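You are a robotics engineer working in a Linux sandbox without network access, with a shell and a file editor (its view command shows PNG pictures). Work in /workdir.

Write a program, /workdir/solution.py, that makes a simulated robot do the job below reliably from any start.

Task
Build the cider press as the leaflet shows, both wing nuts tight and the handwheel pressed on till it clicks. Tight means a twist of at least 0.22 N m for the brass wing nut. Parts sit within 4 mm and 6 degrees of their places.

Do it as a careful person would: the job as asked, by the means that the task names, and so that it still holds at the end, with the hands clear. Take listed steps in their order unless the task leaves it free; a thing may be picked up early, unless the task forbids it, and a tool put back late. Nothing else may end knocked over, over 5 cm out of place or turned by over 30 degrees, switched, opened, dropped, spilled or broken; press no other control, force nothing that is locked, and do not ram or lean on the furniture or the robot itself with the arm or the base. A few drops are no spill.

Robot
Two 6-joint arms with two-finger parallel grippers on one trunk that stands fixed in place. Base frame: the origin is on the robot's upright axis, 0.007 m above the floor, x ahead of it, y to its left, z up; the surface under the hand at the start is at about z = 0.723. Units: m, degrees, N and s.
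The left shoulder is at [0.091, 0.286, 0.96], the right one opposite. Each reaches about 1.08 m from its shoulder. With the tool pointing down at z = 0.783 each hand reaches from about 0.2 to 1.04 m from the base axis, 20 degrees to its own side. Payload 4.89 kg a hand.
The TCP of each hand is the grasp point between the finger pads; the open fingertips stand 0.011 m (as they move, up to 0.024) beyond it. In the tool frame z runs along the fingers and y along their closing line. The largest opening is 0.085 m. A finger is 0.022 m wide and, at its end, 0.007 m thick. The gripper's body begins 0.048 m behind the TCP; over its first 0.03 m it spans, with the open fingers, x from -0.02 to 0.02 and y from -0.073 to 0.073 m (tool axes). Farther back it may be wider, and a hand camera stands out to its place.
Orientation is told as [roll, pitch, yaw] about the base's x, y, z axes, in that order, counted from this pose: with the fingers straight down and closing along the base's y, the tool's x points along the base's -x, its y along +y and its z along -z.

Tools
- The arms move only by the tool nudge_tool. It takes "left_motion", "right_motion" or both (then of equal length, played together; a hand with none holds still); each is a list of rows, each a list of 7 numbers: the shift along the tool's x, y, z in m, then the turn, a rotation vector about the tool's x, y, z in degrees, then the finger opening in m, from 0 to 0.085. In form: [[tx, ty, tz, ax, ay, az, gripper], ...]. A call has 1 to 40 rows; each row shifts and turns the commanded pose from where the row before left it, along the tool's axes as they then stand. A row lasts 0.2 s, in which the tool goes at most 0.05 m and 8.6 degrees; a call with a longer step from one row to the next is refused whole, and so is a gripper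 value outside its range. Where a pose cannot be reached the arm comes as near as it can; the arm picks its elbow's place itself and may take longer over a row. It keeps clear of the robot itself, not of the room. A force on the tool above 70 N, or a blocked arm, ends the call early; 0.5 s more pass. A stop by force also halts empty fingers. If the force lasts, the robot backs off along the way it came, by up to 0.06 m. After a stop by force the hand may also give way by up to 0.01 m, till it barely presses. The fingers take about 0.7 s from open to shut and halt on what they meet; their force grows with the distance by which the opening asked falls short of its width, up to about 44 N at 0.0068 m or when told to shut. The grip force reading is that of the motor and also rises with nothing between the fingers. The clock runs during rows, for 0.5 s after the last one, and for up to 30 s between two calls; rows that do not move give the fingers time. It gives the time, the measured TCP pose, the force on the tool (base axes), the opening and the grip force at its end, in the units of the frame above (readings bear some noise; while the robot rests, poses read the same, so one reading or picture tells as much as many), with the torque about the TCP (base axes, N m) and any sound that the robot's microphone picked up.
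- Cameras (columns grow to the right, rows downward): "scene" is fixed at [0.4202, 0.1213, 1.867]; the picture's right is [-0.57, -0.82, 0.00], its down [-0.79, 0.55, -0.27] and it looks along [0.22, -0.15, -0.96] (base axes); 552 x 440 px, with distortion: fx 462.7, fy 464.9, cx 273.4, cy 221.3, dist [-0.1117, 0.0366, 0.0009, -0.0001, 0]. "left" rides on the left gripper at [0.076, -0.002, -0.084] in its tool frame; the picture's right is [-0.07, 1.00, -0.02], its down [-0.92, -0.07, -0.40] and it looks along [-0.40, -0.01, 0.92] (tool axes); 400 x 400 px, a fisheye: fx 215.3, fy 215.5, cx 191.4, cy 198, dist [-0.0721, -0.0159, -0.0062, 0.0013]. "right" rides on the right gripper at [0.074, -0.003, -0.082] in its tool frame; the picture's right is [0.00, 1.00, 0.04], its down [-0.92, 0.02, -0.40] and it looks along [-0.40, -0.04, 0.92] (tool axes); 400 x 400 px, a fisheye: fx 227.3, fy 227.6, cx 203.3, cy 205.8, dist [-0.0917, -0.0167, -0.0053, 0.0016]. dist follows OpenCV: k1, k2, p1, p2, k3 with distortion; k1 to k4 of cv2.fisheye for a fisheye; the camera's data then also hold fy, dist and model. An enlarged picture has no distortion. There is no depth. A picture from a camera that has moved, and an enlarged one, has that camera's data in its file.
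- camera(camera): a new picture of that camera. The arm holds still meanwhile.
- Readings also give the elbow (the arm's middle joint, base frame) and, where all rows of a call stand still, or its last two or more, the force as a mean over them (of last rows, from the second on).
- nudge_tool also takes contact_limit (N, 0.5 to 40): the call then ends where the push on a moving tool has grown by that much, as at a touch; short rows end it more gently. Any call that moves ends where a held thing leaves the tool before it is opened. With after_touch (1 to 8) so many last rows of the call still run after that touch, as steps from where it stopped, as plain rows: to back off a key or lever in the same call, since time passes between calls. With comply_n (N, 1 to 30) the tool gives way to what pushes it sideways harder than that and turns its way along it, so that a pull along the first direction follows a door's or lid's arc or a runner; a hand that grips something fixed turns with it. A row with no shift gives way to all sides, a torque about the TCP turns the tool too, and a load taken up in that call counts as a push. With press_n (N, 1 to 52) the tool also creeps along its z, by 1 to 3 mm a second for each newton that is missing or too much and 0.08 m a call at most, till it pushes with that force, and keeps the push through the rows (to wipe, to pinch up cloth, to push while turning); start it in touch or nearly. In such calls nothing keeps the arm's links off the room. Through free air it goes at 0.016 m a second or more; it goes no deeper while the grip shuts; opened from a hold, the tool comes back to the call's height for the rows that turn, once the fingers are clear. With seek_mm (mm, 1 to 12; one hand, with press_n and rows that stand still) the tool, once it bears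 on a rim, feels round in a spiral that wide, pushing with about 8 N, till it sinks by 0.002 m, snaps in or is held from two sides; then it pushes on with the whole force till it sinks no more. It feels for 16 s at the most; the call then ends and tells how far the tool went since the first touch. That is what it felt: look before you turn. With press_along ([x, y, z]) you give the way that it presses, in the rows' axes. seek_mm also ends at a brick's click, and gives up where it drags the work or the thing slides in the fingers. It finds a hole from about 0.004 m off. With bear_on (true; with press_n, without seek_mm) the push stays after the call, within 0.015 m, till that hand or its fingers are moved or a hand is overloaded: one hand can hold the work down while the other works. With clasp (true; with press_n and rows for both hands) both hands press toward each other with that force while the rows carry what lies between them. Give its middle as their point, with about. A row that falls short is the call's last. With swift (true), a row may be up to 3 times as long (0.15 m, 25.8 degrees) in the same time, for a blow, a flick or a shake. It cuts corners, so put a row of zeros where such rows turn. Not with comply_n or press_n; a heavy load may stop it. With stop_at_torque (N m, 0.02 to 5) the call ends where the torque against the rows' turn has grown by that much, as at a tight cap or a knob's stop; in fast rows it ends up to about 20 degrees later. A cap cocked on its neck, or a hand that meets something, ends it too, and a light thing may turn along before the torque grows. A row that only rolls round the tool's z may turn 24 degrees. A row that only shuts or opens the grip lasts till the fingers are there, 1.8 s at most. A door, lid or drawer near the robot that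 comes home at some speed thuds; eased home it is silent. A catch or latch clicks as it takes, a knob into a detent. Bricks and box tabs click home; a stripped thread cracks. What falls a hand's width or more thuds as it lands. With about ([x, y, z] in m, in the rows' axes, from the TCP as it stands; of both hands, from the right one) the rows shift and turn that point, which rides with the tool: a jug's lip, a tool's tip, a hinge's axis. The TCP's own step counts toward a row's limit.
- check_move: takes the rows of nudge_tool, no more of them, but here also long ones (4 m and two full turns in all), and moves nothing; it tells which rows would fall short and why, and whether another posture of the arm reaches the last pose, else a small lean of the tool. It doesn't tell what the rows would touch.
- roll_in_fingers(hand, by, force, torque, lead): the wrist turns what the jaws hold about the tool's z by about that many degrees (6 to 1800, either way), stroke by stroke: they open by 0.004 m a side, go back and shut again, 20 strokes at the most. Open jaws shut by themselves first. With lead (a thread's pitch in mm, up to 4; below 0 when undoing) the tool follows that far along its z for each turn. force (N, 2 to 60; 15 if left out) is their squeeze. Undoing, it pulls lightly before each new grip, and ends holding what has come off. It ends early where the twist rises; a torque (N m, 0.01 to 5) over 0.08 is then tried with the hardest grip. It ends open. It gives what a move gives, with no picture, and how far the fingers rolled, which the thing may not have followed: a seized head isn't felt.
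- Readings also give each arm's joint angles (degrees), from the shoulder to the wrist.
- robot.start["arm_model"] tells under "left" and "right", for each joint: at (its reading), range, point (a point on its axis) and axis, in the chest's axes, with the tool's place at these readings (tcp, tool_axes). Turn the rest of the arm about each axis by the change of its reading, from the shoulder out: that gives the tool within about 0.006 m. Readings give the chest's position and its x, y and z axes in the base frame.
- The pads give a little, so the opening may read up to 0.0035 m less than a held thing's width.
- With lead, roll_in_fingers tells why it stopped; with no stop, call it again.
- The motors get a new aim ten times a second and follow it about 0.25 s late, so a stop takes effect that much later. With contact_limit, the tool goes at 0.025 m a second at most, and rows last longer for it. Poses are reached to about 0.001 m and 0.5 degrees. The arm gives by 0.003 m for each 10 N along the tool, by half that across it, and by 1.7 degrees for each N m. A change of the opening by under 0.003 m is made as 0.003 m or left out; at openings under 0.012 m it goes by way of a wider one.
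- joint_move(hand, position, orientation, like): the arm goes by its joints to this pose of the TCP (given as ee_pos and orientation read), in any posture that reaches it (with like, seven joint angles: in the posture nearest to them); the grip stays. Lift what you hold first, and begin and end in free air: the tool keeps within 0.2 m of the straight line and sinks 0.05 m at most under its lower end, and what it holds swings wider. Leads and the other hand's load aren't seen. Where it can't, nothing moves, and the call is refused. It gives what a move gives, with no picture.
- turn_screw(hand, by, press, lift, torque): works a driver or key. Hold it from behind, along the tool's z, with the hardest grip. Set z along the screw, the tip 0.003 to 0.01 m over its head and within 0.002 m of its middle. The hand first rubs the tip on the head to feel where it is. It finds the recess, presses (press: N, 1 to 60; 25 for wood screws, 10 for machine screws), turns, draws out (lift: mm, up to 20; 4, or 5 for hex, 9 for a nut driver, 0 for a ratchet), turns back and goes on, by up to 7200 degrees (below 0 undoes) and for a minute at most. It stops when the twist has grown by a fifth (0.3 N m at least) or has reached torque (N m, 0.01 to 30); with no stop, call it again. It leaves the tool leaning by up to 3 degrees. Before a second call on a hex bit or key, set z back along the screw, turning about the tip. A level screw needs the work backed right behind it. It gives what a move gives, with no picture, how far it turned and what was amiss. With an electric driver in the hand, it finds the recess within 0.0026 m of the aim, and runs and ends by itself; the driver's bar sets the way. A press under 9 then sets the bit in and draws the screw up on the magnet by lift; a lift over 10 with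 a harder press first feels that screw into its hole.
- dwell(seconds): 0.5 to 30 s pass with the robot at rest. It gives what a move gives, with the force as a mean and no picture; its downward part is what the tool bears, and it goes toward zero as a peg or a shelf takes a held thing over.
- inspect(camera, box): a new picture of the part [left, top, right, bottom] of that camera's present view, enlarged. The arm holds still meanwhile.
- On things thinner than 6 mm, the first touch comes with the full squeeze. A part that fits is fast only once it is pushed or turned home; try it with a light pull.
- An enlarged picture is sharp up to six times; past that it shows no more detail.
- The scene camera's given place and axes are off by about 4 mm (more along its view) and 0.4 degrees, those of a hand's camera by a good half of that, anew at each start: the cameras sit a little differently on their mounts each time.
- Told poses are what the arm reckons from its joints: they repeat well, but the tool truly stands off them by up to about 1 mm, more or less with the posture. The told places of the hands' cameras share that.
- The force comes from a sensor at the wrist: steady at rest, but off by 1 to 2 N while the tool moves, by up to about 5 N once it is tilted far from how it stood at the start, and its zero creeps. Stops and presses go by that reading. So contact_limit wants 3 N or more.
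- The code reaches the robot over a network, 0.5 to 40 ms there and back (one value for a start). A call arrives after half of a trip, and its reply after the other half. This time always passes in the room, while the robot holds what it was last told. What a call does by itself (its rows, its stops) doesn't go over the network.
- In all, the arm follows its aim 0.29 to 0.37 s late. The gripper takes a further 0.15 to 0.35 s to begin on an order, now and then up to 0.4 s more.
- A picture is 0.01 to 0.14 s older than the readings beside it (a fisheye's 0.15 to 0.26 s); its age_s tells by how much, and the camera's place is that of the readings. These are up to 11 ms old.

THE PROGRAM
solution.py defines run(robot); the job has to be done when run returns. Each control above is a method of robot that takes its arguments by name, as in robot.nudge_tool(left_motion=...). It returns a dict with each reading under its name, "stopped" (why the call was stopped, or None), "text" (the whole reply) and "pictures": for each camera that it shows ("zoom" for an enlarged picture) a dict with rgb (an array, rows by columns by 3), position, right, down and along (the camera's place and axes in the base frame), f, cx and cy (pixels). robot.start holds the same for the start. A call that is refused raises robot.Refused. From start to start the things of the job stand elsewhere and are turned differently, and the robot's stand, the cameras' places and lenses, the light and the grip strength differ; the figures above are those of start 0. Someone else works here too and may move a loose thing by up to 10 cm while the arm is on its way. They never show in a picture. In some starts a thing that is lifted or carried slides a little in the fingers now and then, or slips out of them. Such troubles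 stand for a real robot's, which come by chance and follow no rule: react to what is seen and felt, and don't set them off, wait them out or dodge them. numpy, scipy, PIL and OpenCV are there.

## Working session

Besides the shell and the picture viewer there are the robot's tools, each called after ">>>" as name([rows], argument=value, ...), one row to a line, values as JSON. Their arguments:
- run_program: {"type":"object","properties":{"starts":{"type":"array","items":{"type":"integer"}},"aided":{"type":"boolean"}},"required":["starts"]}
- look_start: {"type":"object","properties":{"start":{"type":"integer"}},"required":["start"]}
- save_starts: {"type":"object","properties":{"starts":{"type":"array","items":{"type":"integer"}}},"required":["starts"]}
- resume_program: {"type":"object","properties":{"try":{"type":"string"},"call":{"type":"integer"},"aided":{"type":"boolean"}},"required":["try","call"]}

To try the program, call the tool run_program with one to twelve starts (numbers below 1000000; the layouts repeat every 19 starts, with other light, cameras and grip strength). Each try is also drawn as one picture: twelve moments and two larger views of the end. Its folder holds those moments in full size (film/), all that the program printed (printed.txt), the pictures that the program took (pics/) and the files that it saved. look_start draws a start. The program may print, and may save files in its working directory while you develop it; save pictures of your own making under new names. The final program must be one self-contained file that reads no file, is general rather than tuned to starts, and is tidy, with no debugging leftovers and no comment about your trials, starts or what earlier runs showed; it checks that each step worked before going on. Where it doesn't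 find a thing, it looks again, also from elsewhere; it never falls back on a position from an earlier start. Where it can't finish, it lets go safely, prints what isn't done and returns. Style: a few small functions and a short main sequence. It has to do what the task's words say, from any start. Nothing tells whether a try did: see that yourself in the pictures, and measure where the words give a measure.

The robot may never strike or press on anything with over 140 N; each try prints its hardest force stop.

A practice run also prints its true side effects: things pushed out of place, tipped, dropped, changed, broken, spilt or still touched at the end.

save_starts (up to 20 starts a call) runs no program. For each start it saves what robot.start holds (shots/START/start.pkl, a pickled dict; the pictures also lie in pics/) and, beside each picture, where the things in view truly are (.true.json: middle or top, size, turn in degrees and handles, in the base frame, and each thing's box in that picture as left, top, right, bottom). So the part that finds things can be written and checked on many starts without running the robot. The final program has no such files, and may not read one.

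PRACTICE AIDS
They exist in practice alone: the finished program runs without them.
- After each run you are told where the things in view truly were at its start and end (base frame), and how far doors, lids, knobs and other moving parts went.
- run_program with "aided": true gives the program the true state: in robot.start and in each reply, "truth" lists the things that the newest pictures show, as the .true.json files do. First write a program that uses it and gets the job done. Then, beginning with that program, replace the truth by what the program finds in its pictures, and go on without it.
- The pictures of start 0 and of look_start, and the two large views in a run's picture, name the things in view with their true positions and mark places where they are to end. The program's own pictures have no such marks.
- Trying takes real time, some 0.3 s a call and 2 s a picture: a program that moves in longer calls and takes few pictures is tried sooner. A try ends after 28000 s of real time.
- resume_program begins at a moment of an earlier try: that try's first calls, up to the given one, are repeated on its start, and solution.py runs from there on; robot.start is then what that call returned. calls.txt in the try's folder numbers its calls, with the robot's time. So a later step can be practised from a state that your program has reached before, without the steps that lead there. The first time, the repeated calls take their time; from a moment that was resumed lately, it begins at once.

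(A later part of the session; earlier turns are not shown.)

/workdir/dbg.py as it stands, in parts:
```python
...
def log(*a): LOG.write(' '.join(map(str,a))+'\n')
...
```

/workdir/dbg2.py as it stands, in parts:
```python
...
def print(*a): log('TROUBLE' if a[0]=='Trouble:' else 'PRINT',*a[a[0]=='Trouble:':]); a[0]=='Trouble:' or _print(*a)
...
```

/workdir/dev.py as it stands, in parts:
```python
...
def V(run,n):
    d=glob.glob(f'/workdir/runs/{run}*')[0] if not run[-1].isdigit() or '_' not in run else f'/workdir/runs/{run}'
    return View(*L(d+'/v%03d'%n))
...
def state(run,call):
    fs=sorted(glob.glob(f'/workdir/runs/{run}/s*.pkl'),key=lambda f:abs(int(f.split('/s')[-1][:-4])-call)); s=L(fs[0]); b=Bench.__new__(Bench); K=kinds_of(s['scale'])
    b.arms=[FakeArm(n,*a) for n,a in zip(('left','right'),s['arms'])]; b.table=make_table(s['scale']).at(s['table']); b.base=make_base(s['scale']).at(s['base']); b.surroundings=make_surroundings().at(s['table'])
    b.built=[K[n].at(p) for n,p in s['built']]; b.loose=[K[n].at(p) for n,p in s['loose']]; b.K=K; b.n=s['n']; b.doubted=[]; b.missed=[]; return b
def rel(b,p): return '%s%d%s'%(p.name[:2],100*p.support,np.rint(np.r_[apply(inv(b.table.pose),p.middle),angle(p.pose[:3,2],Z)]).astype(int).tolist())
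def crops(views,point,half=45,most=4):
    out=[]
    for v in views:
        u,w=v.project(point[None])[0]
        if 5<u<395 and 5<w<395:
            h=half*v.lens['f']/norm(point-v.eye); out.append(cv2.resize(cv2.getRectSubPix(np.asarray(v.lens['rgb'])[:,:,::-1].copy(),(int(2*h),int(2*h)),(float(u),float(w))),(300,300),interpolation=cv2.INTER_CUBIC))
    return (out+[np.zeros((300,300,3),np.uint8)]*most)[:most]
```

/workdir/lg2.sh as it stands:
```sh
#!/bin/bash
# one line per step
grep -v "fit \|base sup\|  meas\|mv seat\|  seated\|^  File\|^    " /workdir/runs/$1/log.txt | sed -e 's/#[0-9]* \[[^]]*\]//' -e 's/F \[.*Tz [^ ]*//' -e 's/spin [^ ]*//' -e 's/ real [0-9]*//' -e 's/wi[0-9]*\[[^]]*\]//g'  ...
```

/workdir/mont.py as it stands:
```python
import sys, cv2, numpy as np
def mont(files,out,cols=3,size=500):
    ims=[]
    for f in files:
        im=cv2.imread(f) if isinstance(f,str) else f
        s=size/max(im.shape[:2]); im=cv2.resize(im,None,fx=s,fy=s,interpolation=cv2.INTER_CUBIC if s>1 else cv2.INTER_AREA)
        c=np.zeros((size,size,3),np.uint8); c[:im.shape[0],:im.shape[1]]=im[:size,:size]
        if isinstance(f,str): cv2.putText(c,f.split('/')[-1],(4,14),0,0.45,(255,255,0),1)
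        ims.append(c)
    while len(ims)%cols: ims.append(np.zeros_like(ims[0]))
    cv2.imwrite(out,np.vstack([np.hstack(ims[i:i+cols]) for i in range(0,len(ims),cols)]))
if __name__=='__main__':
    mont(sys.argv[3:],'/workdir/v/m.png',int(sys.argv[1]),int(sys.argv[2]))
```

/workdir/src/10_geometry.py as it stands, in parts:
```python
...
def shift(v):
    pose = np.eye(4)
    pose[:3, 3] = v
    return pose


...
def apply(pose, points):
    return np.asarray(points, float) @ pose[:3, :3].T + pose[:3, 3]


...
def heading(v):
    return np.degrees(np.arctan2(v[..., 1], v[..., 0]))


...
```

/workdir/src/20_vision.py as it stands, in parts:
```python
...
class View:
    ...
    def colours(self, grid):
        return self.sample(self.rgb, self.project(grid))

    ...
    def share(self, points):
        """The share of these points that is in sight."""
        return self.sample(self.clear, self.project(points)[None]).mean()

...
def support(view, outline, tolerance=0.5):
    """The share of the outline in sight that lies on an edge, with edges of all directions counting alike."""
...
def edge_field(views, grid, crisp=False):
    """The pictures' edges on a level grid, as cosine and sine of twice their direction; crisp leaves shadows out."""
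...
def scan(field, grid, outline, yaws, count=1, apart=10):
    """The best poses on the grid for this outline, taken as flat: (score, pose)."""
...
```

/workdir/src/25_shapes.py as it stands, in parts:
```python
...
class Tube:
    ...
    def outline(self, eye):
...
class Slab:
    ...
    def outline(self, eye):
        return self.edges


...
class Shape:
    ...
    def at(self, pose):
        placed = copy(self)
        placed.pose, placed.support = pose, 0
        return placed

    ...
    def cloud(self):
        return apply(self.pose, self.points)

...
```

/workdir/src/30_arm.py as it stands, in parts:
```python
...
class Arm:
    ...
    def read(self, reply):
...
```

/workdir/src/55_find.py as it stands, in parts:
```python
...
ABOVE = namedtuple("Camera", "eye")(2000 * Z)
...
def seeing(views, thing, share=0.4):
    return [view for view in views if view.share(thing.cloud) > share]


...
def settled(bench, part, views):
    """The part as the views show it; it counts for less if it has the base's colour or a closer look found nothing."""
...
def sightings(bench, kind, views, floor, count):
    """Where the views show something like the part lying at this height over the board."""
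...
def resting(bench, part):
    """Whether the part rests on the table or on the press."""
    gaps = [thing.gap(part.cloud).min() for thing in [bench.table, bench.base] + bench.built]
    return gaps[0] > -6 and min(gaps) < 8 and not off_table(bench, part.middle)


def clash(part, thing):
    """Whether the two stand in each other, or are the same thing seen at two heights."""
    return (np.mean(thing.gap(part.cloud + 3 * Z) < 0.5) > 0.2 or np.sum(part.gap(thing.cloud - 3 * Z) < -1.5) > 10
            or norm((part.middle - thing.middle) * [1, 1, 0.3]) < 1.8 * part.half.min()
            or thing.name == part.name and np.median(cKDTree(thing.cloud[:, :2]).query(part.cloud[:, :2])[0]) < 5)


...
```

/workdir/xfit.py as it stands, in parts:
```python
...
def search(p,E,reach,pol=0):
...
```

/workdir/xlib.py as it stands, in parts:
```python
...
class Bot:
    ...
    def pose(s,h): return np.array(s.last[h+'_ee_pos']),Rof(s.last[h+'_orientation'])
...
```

View /workdir/v/m.png

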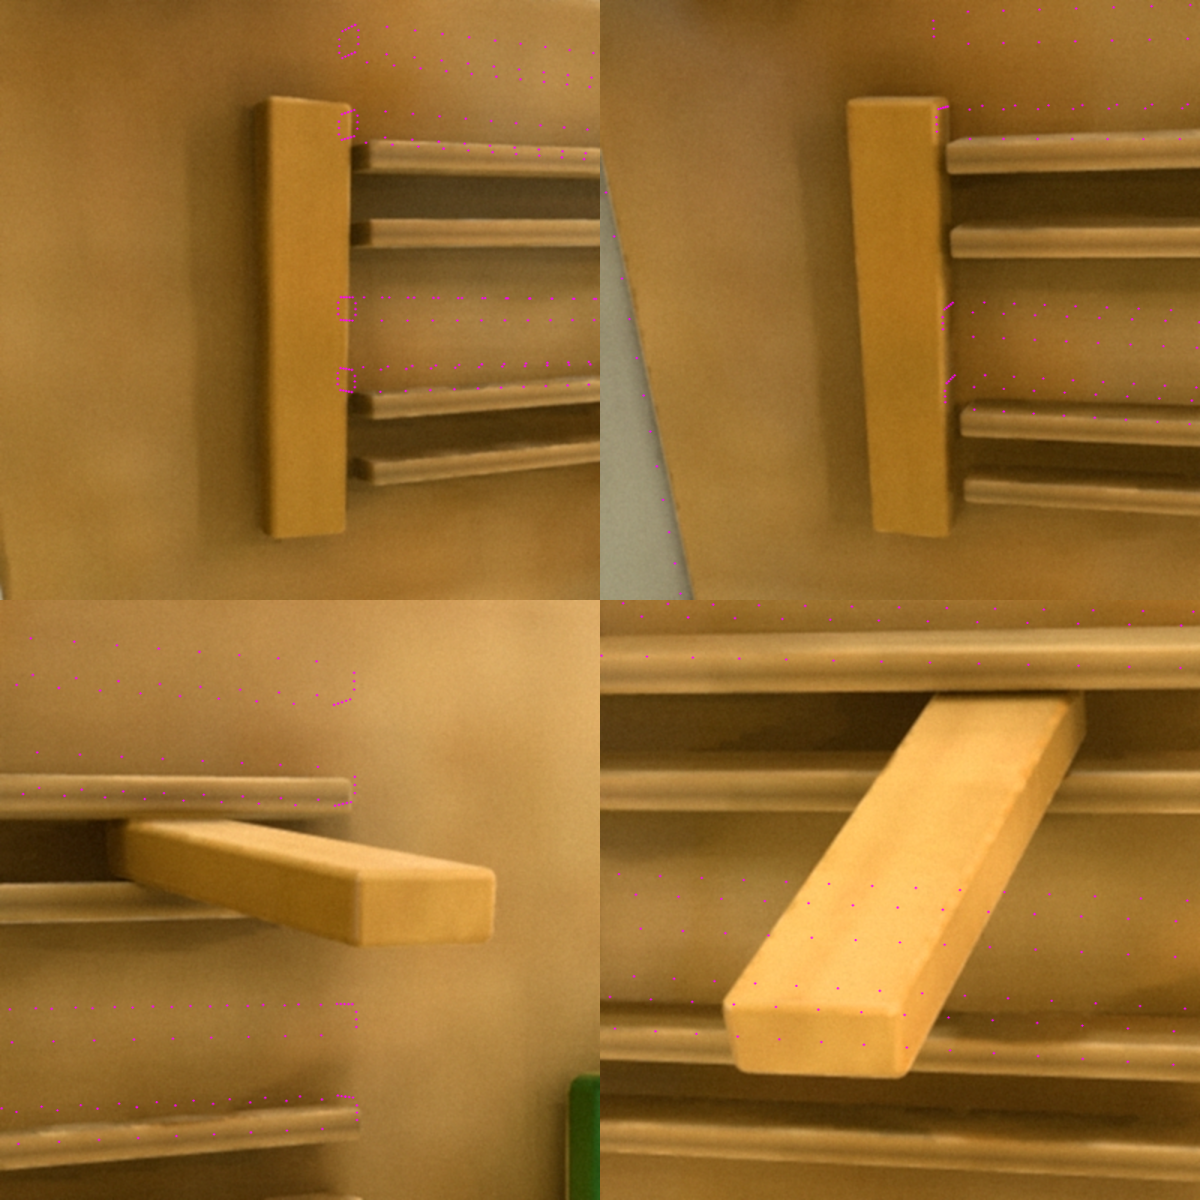

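```bash
cd /workdir && grep -B8 "#330" runs/029_start116/log.txt | cut -c1-200; grep -E "^ *(329|330|331)\b" runs/029_start116/calls.txt | cut -c1-900; grep -B6 "#406" runs/029_start114/log.txt | cut -c1-200;  grep -E "^ *(406)\b" runs/029_start114/calls.txt | cut -c1-900; grep -B6 "#331" runs/029_start114/log.txt | cut -c1-200; grep -h "left the tool" runs/02[129]*/log.txt | grep " mv " | cut -c1-90
```

```text
  seated 122 oak s sup 0.58/0.36 [-0.1  0.1  0.1  0.2  0.  -0. ]
  base sup 0.58 [0.1 0.2 0.1]
  seated 124 oak s sup 0.21/0.46 [-0.2 -0.1  0.1  0.1 -0.2  0.4]
STEP 8 oak stave call 320 real 927
  exam 126 sup 0.78 [ 1.  -0.9  0.6] tilt 0
 plan right c10 w9/21 tilt 5/5 spin -83/-13 from [  -8. -304.    0.    0.    0.  -90.] FINAL
  fit take 128 sup 0.93 [-0.5  0.  -0.1]
  mv take r #329 [ 778.9 -236.1  837.1] dz -0.2 F [-0.2 -0.4  0. ] Tz 0.0 w 9.2  
  mv leave_edge r #330 [ 847.1 -240.9  861.8] dz -0.5 F [-0.2 -0.1 -0.2] Tz -0.01 w 0.0  the held thing left the tool; the commanded pose  
329 758.7 s nudge_tool
330 760.8 s nudge_tool
331 762.3 s nudge_tool
  seated 138 oak s sup 0.85/0.36 [-0.4  0.3 -0.2 -0.2  0.1  0.7]
STEP 12 oak stave call 396 real 1111
  exam 140 sup 0.69 [ 0.1 -0.6  1.1] tilt 0
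 plan right c8 w10/22 tilt 0/0 spin 88/-50 from [ -67. -318.    3.   -0.    0.   89.] FINAL
  fit take 142 sup 0.67 [-0.1  0.8  0.1]
  mv take r #405 [ 658.4 -327.2  831. ] dz 0.2 F [ 0.  -0.3 -0.4] Tz 0.0 w 9.6  
  mv leave_edge r #406 [ 741.7 -329.2  856.2] dz 0.3 F [-0.9  0.  -0.4] Tz -0.02 w 0.0  the held thing left the tool; the commanded pose  
406 988.4 s nudge_tool
  seated 108 oak s sup 0.70/0.36 [-0.2 -0.1 -0.3 -0.1  0.1  0.7]
STEP 11 oak stave call 320 real 948
  exam 110 sup 0.76 [-0.  -0.2  0.5] tilt 1
 plan left c9 w10/22 tilt 0/0 spin 87/-33 from [-84. 317.   0.   1.  -0. -83.] FINAL
  fit take 112 sup 0.91 [-0.2  0.  -0.8]
  mv take l #329 [657.3 305.8 841.5] dz 0.2 F [0.  0.3 1.1] Tz 0.0 w 9.6  
  mv travel l #331 [801.7 301.3 865.9] dz -188.1 F [-0.1 -0.1  0.1] Tz 0.0 w 0.0  the held thing left the tool; the commanded pose  
  mv travel l #250 [ 755.   194.4 1039.2] dz 161.3 F [-0.8 -0.3 -0.4] Tz 0.01 w 0.0  the h
  mv travel r #443 [ 815.5 -286.7  919.9] dz 42.0 F [ 0.7 -0.1 -0.9] Tz 0.0 w 0.0  the hel
  mv travel l #236 [774.7 337.5 994.6] dz 102.4 F [-0.3 -0.3 -0.2] Tz -0.02 w 0.0  the hel
  mv travel l #332 [ 771.3  270.1 1051.9] dz 159.7 F [-0.7 -0.3  0.1] Tz -0.02 w 0.0  the 
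  mv travel l #299 [ 790.6   57.6 1066.7] dz 160.6 F [-0.3 -0.2  0.2] Tz 0.04 w 0.0  the h
  mv travel l #429 [ 770.7   63.2 1052.9] dz 159.8 F [-1.5  0.9  2.4] Tz 0.04 w 0.0  the h
  mv travel l #191 [780.5 -76.5 960. ] dz 0.2 F [0.5 0.4 0.8] Tz 0.0 w 0.0  the held thing
  mv travel l #503 [657.7 481.6 804.3] dz -0.5 F [ 0.  -0.6  0.1] Tz 0.03 w 0.0  the held 
  mv travel l #331 [801.7 301.3 865.9] dz -188.1 F [-0.1 -0.1  0.1] Tz 0.0 w 0.0  the held
  mv leave_edge r #406 [ 741.7 -329.2  856.2] dz 0.3 F [-0.9  0.  -0.4] Tz -0.02 w 0.0  th
  mv travel l #122 [876.2 211.9 928.6] dz 0.1 F [0.9 0.2 0.2] Tz 0.0 w 0.0  the held thing
  mv leave_edge r #330 [ 847.1 -240.9  861.8] dz -0.5 F [-0.2 -0.1 -0.2] Tz -0.01 w 0.0  t
  mv travel r #853 [ 770.7   39.6 1049. ] dz 1.2 F [-0.7  0.3  0.7] Tz -0.02 w 0.0  the he
```

```bash
cd /workdir && ./lg2.sh 029_start111 330 | sed -n 1,30p; ./lg2.sh 029_start112 330 | grep -A2 TROUBLE
```

```text
SWEEP 13 19 of 19 oa42[259, 123, 42, 3] oa52[-63, 301, 44, 0] |
STEP 0 black foot hoop call 68 | exam 33 sup 0.80 [0.1 0. 0.2] tilt 0 | plan left c11 w3/15 tilt 0/0 from [ 131. 375. -2. -0. 0. -172.] FINAL | mv take l dz 0.1 w 3.2  | mv travel l dz -0.0 w 3.2  |
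STEP 1 drain plate call 90 | exam 40 sup 0.81 [-0. 0.4 0.2] tilt 0 | plan left c6 w15/27 tilt 0/0 from [ 81. 178. 0. 0. 0. 11.] FINAL | mv take l dz -0.3 w 14.7  | mv travel l dz -0.8 w 14.7  |
STEP 2 oak stave call 114 | exam 49 sup 0.91 [-0. -0.1 3.1] tilt 0 | plan left c8 w9/21 tilt 0/0 from [ 9. 239. -0. 0. 0. -87.] FINAL | mv take l dz -0.4 w 9.1  | mv travel l dz -0.4 w 9.1  |
STEP 3 oak stave call 139 | exam 58 sup 0.91 [0.1 0.2 2.3] tilt 0 | plan left c8 w9/21 tilt 0/0 from [ -32. -240. -1. 0. -0. 103.] FINAL | mv take l dz 0.0 w 9.1  | mv travel l dz -0.2 w 9.1  |
STEP 4 oak stave call 165 | exam 67 sup 0.84 [ 0.3 0.4 -0.1] tilt 0 | plan left c8 w9/21 tilt 5/5 from [-23. 207. -1. 0. -0. -91.] FINAL | mv take l dz -0.5 w 9.1  | mv travel l dz 0.3 w 9.1  |
STEP 5 oak stave call 191 | exam 76 sup 0.89 [ 0.7 -0. 1.3] tilt 0 | plan left c8 w9/21 tilt 0/0 from [ -82. -182. -1. 0. -0. -77.] FINAL | mv take l dz -0.1 w 9.1  | mv travel l dz 0.3 w 9.1  |
STEP 6 oak stave call 216 | exam 85 sup 0.85 [ 0.1 -0.3 1.3] tilt 0 | plan left c9 w9/21 tilt 0/0 from [-25. 314. -1. 0. -0. 94.] FINAL | mv take l dz -0.4 w 9.1  | mv travel l dz 0.4 w 9.1  |
STEP 7 oak stave call 242 | exam 94 sup 0.92 [0.4 0.2 1. ] tilt 0 | plan left c8 w9/21 tilt 0/0 from [ -82. -263. -1. -0. -0. 104.] FINAL | mv take l dz -0.1 w 9.1  | mv travel l dz 0.2 w 9.1  |
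STEP 8 oak stave call 269 | exam 103 sup 0.81 [ 0.8 0.1 -2.2] tilt 0 | plan left c6 w9/21 tilt 0/0 from [-77. 167. -2. 0. 0. -76.] FINAL | mv take l dz -0.1 w 9.1  | mv travel l dz -0.9 w 9.1  |
STEP 9 oak stave call 295 | exam 112 sup 0.93 [0.4 0.2 0.3] tilt 0 | plan left c16 w9/16 tilt 0/0 from [ -63. -300. -0. 0. 0. 90.] FINAL | mv take l dz -0.0 w 9.1  | mv travel l dz 0.2 w 9.1  |
STEP 10 oak stave call 322 | exam 121 sup 0.91 [0.3 0.3 0.8] tilt 0 | plan left c11 w9/21 tilt 5/5 from [ -33. -310. -1. 0. -0. -84.] FINAL | mv take l dz 0.1 w 9.1  | mv travel l dz 0.1 w 9.1  |
STEP 11 oak stave call 348 | exam 130 sup 0.84 [ 0.3 -0.2 4. ] tilt 0 | plan left c9 w9/21 tilt 5/5 from [-63. 301. -0. -0. 0. -90.] FINAL | mv take l dz -0.2 w 9.1  | mv travel l dz -0.2 w 9.1  |
STEP 12 oak stave call 373 | exam 139 sup 0.78 [0.3 0.1 0.6] tilt 0 | plan left c8 w9/21 tilt 0/0 from [-80. 244. -1. -0. 0. 82.] FINAL | mv take l dz 0.1 w 9.1  | mv travel l dz -0.5 w 9.1  |
STEP 13 oak stave call 398 | exam 148 sup 0.46 [-5.1 0.4 -0.5] tilt 4 | plan left c18 w20/32 tilt 29/25 from [258. 123. -7. -4. -3. 92.] [ 65. 330. 0. 0. 0. 105.] | mv take l dz 0.1 w 0.0  |TROUBLE the fingers didn't get the oak stave |
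SWEEP 151 6 of 6 oa44[254, 122, 44, 8]  |
STEP 13 oak stave call 456 | exam 173 sup 0.53 [-0.6 -0.8 -1.8] tilt 10 | plan left c16 w20/32 tilt 30/20 from [262. 122. -6. -7. -9. 84.] [ 65. 330. 0. 0. 0. 105.] | mv take l dz -0.6 w 0.0  |TROUBLE the fingers didn't get the oak stave |
SWEEP 176 6 of 6  |
STEP 13 oak stave call 510 | exam 196 sup 0.86 [0.3 0.2 1. ] tilt 0 | plan left c7 w9/21 tilt 0/0 from [ -28. -206. -1. -0. -0. 93.] FINAL | mv take l dz 0.1 w 9.1  | mv travel l dz 0.7 w 9.1  |
STEP 14 steel top hoop call 533 | exam 203 sup 0.73 [0. 0. 0.] tilt 9 | plan right c17 w16/28 tilt 12/20 from [ 136. -397. -1. 7. -9. 130.] FINAL | mv take r dz 0.1 w 16.8  | mv travel r dz -0.4 w 16.8  |
STEP 15 screw beam call 556 | exam 210 sup 0.71 [ 0.5 -0.2 0.1] tilt 0 | plan left c20 w15/27 tilt 15/15 from [159. -9. -1. -0. -0. -98.] FINAL | mv take l dz 0.2 w 14.7  | mv travel l dz 0.0 w 14.7  |
STEP 16 wing nut call 579 | exam 217 sup 0.86 [0.1 0.5 0.9] tilt 90 | plan left c25 w10/22 tilt 21/53 from [-13. 380. 7. -92. 30. -60.] [ 63. 332. 3. -10. 24. -133.] | mv take l dz 0.2 w 10.1  | mv travel l dz -0.5 w 10.1  | mv set_down l dz 3.2 w 10.1 touch  |
STEP 16 wing nut call 593 | exam 220 sup 0.93 [0.2 0.2 0.8] tilt 90 | plan left c25 w11/23 tilt 1/20 from [ 13. -213. 7. 47. 84. 62.] [ 75. 243. 9. 76. -58. -58.] | mv take l dz 0.8 w 11.2  | mv travel l dz 0.6 w 11.2  | mv set_down l dz 4.9 w 11.2 touch  |
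STEP 16 wing nut call 606 | exam 223 sup 0.89 [-0.3 1.5 -3.6] tilt 1 | plan left c10 w4/16 tilt 1/0 from [ 62. 334. -1. -1. 0. 57.] FINAL | mv take l dz -0.2 w 3.5  | mv travel l dz -0.8 w 3.5  | mv take l dz 1.5 w 3.5  | mv tighten l dz -0.3 w 3.5  | mv tighten l dz -0.8 w 3.5  | mv tighten l dz -0.4 w 3.5  | mv tighten l dz -0
STEP 17 wing nut call 715 | exam 233 sup 0.84 [-1.4 3.1 -1.3] tilt 90 | plan left c24 w10/22 tilt 20/53 from [ 74. 246. 7. -79. -71. 95.] [-58. 373. 3. -19. -8. 45.] | mv take l dz -0.2 w 10.1  | mv travel l dz 0.5 w 10.1  | mv set_down l dz 3.2 w 10.1 touch  |
STEP 17 wing nut call 729 | exam 236 sup 0.86 [ 2. -1.5 -3. ] tilt 0 | plan left c12 w4/16 tilt 0/0 from [-56. 371. -0. -0. 0. 35.] FINAL | mv take l dz 0.1 w 3.5  | mv travel l dz 0.8 w 3.5  | mv take l dz 0.3 w 3.5  | mv tighten l dz -0.4 w 3.5  | mv tighten l dz -0.7 w 3.5  | mv tighten l dz -0.5 w 3.5  | mv tighten l dz -0.2
STEP 18 handwheel call 834 | exam 244 sup 0.64 [-0.3 0.6 0.9] tilt 3 | plan right c18 w53/65 tilt 28/30 from [ 125. -217. -2. 2. 2. 11.] FINAL | mv take r dz 0.2 w 53.9  | mv travel r dz -0.4 w 53.9  | mv press_home l dz 5.8 w 0.0 touch  | mv press_home l dz -0.2 w 0.0  | mv press_home l dz -0.3 w 0.0  | mv press_home l dz -1.1 

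STEP 5 oak stave call 179 | exam 68 sup 0.83 [0.3 0.2 0.8] tilt 0 | plan left c8 w9/21 tilt 0/0 from [ -8. -250. -0. -0. -0. 91.] FINAL | mv take l dz 0.1 w 9.7  | mv travel l dz 0.2 w 0.0 the held thing left the tool; the commanded pose thud |TROUBLE the left hand was stopped in row 8 (left hand): the held thing left the tool; 
SWEEP 71 14 of 14 oa56[-81, 311, 47, 0] sc56[144, 17, 42, 2] oa57[-9, -307, 47, 0] ha58[91, -247, 10, 5] oa59[30, -230, 48, 1] oa59[-65, -307, 47, 1] |
STEP 5 oak stave call 234 | exam 91 sup 0.79 [ 0.1 -0.1 -0. ] tilt 0 | plan left c9 w9/21 tilt 0/0 from [ 31. -230. -1. 0. 0. -88.] FINAL | mv take l dz -0.0 w 9.2  | mv travel l dz -0.5 w 9.2  |
--
STEP 16 wing nut call 493 | exam 168 sup 0.90 [-0.5 0.2 -0. ] tilt 89 | plan left c29 w10/22 tilt 18/61 from [-121. 300. -5. -81. -38. 7.] [ -61. 378. 3. -4. 29. -163.] | mv take l dz 0.1 w 10.1  | mv travel l dz -0.5 w 0.0 the held thing left the tool; the commanded pose  |TROUBLE the left hand was stopped in row 16 (left hand)
SWEEP 171 3 of 3 ha57[91, -247, 10, 5] |
STEP 16 wing nut call 546 | exam 191 sup 0.79 [0.3 0.1 1.3] tilt 93 | plan left c26 w10/22 tilt 23/53 from [-79. 320. 7. -87. -57. 79.] [ 64. 333. 3. -4. 29. -163.] | mv take l dz -0.5 w 10.1  | mv travel l dz 0.4 w 10.1  | mv set_down l dz 1.9 w 10.1 touch  |
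```

```bash
cd /workdir && export OMP_NUM_THREADS=1 && cat e11.py; cat > t42.py <<'E'
from dev import *
run='029_start111'
b=state(run,510); st=[p for p in b.loose if p.name=='oak stave'][0]
ims=[]
for n0,call in ((13,68),(151,456),(176,510)):
    bb=state(run,call)
    views=[V(run,n) for n in range(n0,n0+20)]
    p=settled(bb,st,views); print(rel(b,p),[ (round(v.share(p.cloud),2),round(support(v,p.outline(v)),2)) for v in seeing(views,p,0.05)])
    print([rel(b,q) for q in bb.loose if clash(p,q)])
    ims+=crops(views,st.middle,70,4)
    f=[q for q in sightings(bb,b.K['oak stave'],views,0,16)]
    print(len(f),[i for i,q in enumerate(f) if norm(q.middle-st.middle)<20])
mont(ims,'v/m.png',4,350)
E
python t42.py
```

```text
DROP=[0]; _play=Arm.play; RNG=[0]
def _dropping(arm,poses,**o):
    names=[f.name for f in traceback.extract_stack()]
    if DROP[0] and arm.held and 'seat' in names and DROP[0] in names:
        k=max(1,int(len(poses)*RNG[0].uniform(0.35 if DROP[0]=='travel' else 0.1,.95))); DROP[0]=0
        _play(arm,poses[:k]); log('DROP',k,len(poses),apply(inv(B[0].base.pose),arm.load(arm.at).middle).round()); arm.opening=arm.width+8; _play(arm,(poses+poses[-1:]*3)[k:k+2]); arm.held=None; return 'dropping (test)'
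    return _play(arm,poses,**o)
Arm.play=_dropping
B=[0]; _fit_part=fit_part; seen=set(); tries={}; _build=build
def build(b,s): _build(b,s); _build(b,s)
def flip_plate(bench):
    p=examine(bench,named(bench.loose,'drain plate')[0])
    m=best_move(bench,[p],[g for g in p.grips if g.firm],spare_places(bench,p,p.floored(turn(105*X))),150)
    if m: take(bench,m); bench.loose.remove(p); set_down(bench,m); bench.loose.pop(); raise Trouble('flipped (test)')
def fit_part(bench,step,count):
    B[0]=bench; n=len(bench.built); RNG[0]=RNG[0] or np.random.default_rng(int(bench.base.pose[0,3]*10))
    if n==14: raise RuntimeError('test over')
    tries[n]=tries.get(n,0)+1
    if n==1 and tries[n]>3: return bench.built.append(step.kind.at(bench.base.pose@step.seat))
    if tries[n]>5: raise RuntimeError('stuck')
    if n not in seen:
        seen.add(n)
        if n==1: flip_plate(bench)
        elif n not in (3,5,7): DROP[0]='leave_edge' if n in (2,6) else 'travel'
    return _fit_part(bench,step,count)
oa68[-27, -206, 47, 2] [(np.float32(1.0), np.float64(0.62)), (np.float32(1.0), np.float64(0.74))]
[]
48 [10]
oa74[-28, -206, 46, 0] [(np.float32(1.0), np.float64(0.83)), (np.float32(1.0), np.float64(0.66))]
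[]
48 [6]
oa69[-28, -206, 47, 0] [(np.float32(1.0), np.float64(0.82)), (np.float32(1.0), np.float64(0.62))]
['oa0[-28, -206, 47, 0]']
48 [4]
```

View /workdir/v/m.png

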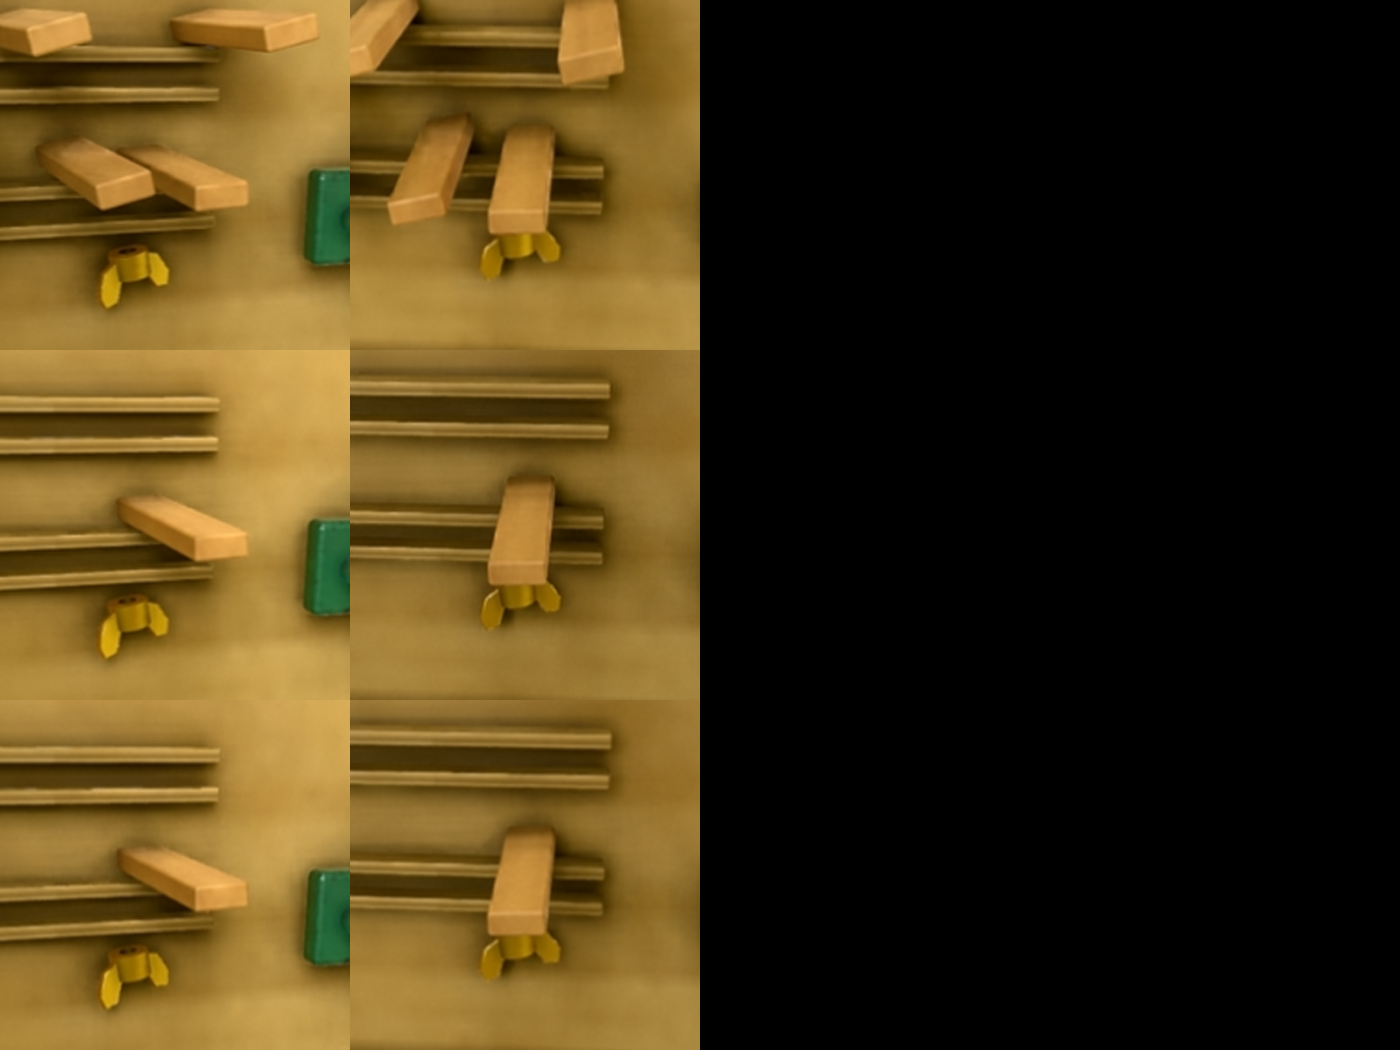

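```bash
cd /workdir && export OMP_NUM_THREADS=1 && cat > t42.py <<'E'
from dev import *
run='029_start111'
b=state(run,510); st=[p for p in b.loose if p.name=='oak stave'][0]
for n0,call in ((13,68),(151,456),(176,510)):
    bb=state(run,call)
    views=[V(run,n) for n in range(n0,n0+20)]
    for fl in (0,-11):
      for q in sightings(bb,b.K['oak stave'],views,fl,16):
        if norm(q.middle-st.middle)<40: p=settled(bb,q,views); print(n0,fl,rel(b,q),heading(q.pose[:3,0]).round(),rel(b,p),heading(p.pose[:3,0]).round(),resting(bb,p))
    kind=b.K['oak stave']; rest=kind.rests[0]
    level, grid = shift(-rest.level * Z) @ rest.pose, bb.grid(rest.level)
    outline = kind.at(level).outline(ABOVE); outline = outline[abs(outline[:, 2]) < 8]
    print([(round(s,2),*apply(inv(bb.table.pose),p[:3,3])[:2].round().tolist()) for s,p in map(lambda a:(float(a[0]),a[1]),scan(edge_field(views, grid), grid, outline, np.arange(0,180,19), 12))])
E
python t42.py
```

```text
13 0 oa0[-34, -242, 48, 0] 106.0 oa87[-32, -241, 46, 0] 107.0 True
13 0 oa0[-31, -205, 48, 0] 85.0 oa40[-32, -206, 49, 1] 75.0 True
13 -11 oa0[-31, -241, 37, 0] 106.0 oa88[-32, -241, 46, 0] 108.0 True
[(0.91, 8.0, 240.0), (0.89, -64.0, -301.0), (0.88, -35.0, -311.0), (0.88, -84.0, -263.0), (0.86, -25.0, 206.0), (0.84, -34.0, -242.0), (0.82, -27.0, 313.0), (0.78, -66.0, 300.0), (0.77, -84.0, -182.0), (0.76, -31.0, -206.0), (0.74, -82.0, 244.0), (0.67, -78.0, 165.0)]
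151 0 oa0[-29, -206, 48, 0] 106.0 oa74[-28, -206, 46, 0] 99.0 True
151 0 oa0[-50, -221, 48, 0] 85.0 oa23[-51, -222, 50, 2] 80.0 True
151 -11 oa0[-29, -182, 37, 0] 106.0 oa32[-28, -185, 41, 3] 101.0 False
[(0.74, 15.0, -52.0), (0.72, -7.0, -51.0), (0.69, -10.0, 48.0), (0.69, -28.0, -206.0), (0.62, -36.0, 35.0), (0.6, -27.0, 382.0), (0.6, 20.0, 58.0), (0.58, -10.0, 26.0), (0.57, 52.0, 15.0), (0.57, -7.0, 57.0), (0.55, -50.0, -221.0), (0.55, -161.0, 297.0)]
176 0 oa0[-29, -206, 48, 0] 106.0 oa69[-28, -206, 47, 0] 98.0 True
176 0 oa0[-50, -221, 48, 0] 85.0 oa18[-51, -222, 49, 2] 81.0 True
176 -11 oa0[-27, -182, 37, 0] 106.0 oa36[-27, -185, 38, 3] 95.0 False
[(0.73, 15.0, -52.0), (0.71, -7.0, -51.0), (0.67, -31.0, -206.0), (0.66, -36.0, 36.0), (0.64, -10.0, 48.0), (0.61, -27.0, 382.0), (0.59, 20.0, 58.0), (0.57, -7.0, 57.0), (0.56, 116.0, 3.0), (0.56, -161.0, 162.0), (0.55, -51.0, 10.0), (0.55, -10.0, -60.0)]
```

```bash
cd /workdir && export OMP_NUM_THREADS=1
cat > t43.py <<'E'
# colour of accepted staves/nuts in stored sweeps
from dev import *
import re
def warm(rgb): return (rgb[...,0]-rgb[...,2])/(rgb[...,0]+10)
for d in sorted(glob.glob('runs/02[29]_*')):
    run=d.split('/')[1]; lines=open(d+'/log.txt').read().split('\n'); k=0
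    for i,l in enumerate(lines):
        if l.startswith('SWEEP') and k<5:
            n0=int(l.split()[1]); nxt=next((m for m in lines[i:] if m.startswith('STEP')),None)
            if not nxt: continue
            k+=1
            b=state(run,int(re.search(r'call (\d+)',nxt)[1])); views=[V(run,n) for n in range(n0,n0+20)]
            out={'o':[], 'w':[]}
            for p in b.loose:
                if p.name[0] in 'ow':
                    w=np.concatenate([warm(v.colours((p.cloud[None]*3+p.middle)/4)).ravel() for v in seeing(views,p)] or [[0]])
                    out[p.name[0]].append((round(float((w>.3).mean()),2),round(float(np.median(w)),2),int(apply(inv(b.table.pose),p.middle)[0])))
            print(run[-3:],n0,sorted(out['o'])[:2],out['w'])
E
python t43.py
```

```text
105 13 [(1.0, 0.66, -82), (1.0, 0.66, -81)] [(1.0, 0.9, -53), (1.0, 0.91, 20)]
105 106 [(1.0, 0.66, -82), (1.0, 0.66, -64)] [(1.0, 0.91, -53), (1.0, 0.92, 19)]
105 153 [(0.99, 0.72, 41)] [(1.0, 0.9, -53), (1.0, 0.92, 19)]
105 188 [(1.0, 0.68, 64)] [(1.0, 0.9, -53), (1.0, 0.92, 19)]
105 223 [(1.0, 0.7, 65)] [(1.0, 0.9, -53), (1.0, 0.92, 19)]
106 13 [(1.0, 0.61, -68), (1.0, 0.63, -67)] [(1.0, 0.81, -122), (1.0, 0.87, -9)]
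106 35 [(1.0, 0.61, -66), (1.0, 0.62, -66)] [(1.0, 0.87, -10), (1.0, 0.81, -120)]
106 57 [(1.0, 0.61, -66), (1.0, 0.63, -66)] [(1.0, 0.87, -9), (1.0, 0.81, -120)]
106 79 [(1.0, 0.61, -65), (1.0, 0.62, -65)] [(1.0, 0.87, -9), (1.0, 0.81, -120)]
106 101 [(1.0, 0.61, -66), (1.0, 0.63, -66)] [(1.0, 0.81, -120), (1.0, 0.87, -10)]
107 13 [(1.0, 0.53, -88), (1.0, 0.57, -68)] [(1.0, 0.87, 223), (1.0, 0.89, -13)]
107 150 [] [(1.0, 0.88, 63), (1.0, 0.88, 223)]
107 180 [] [(1.0, 0.88, 223)]
107 202 [] [(1.0, 0.87, 224)]
107 224 [] [(1.0, 0.88, 223)]
108 13 [(1.0, 0.59, -90), (1.0, 0.59, -88)] [(0.96, 0.75, -128), (1.0, 0.83, 190)]
109 13 [(1.0, 0.62, -65), (1.0, 0.64, -86)] [(1.0, 0.91, 39), (1.0, 0.91, -123)]
109 175 [] [(1.0, 0.91, -56)]
109 210 [] [(1.0, 0.91, 66)]
109 245 [] [(1.0, 0.89, -56)]
109 280 [] [(1.0, 0.89, 62)]
110 13 [(1.0, 0.66, -67), (1.0, 0.68, -67)] [(1.0, 0.92, -83), (1.0, 0.92, 0)]
110 162 [] [(1.0, 0.89, -58)]
111 13 [(0.43, 0.25, 259), (1.0, 0.61, -82)] [(1.0, 0.9, -3), (1.0, 0.91, 22)]
111 151 [(0.45, 0.27, 253)] [(1.0, 0.91, -4), (1.0, 0.91, 22)]
111 176 [(1.0, 0.66, -28)] [(1.0, 0.91, -4), (1.0, 0.91, 22)]
112 13 [(1.0, 0.61, -82), (1.0, 0.62, -90)] [(0.99, 0.67, -125), (1.0, 0.85, -66)]
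112 71 [(1.0, 0.61, -82), (1.0, 0.63, -90)] [(0.99, 0.66, -125), (1.0, 0.86, -64)]
112 171 [] [(1.0, 0.84, -90), (1.0, 0.86, -64)]
113 13 [(1.0, 0.66, -93), (1.0, 0.66, -83)] [(1.0, 0.87, -124), (1.0, 0.92, -34)]
114 13 [(1.0, 0.67, -84), (1.0, 0.68, -66)] [(1.0, 0.82, -132), (1.0, 0.92, -67)]
114 113 [(1.0, 0.72, 66), (1.0, 0.78, -86)] [(1.0, 0.82, -132), (1.0, 0.92, -67)]
114 143 [(1.0, 0.72, 68), (1.0, 0.8, -50)] [(1.0, 0.82, -135), (1.0, 0.92, -65)]
115 13 [(1.0, 0.63, -66), (1.0, 0.65, -66)] [(1.0, 0.93, -36), (0.92, 0.91, -103)]
116 13 [(1.0, 0.61, -64), (1.0, 0.65, -87)] [(0.99, 0.79, -109), (1.0, 0.83, -125)]
116 50 [(1.0, 0.6, -64), (1.0, 0.65, -86)] [(0.96, 0.79, -109), (1.0, 0.83, -125)]
116 129 [(0.5, 0.3, 209), (1.0, 0.65, -30)] [(0.94, 0.82, -110), (1.0, 0.83, -125)]
116 166 [(0.68, 0.39, 218), (1.0, 0.64, -33)] [(0.94, 0.82, -110), (1.0, 0.82, -125)]
116 200 [(1.0, 0.63, -33), (1.0, 0.78, 10)] [(0.96, 0.82, -110), (0.06, 0.25, 220)]
```

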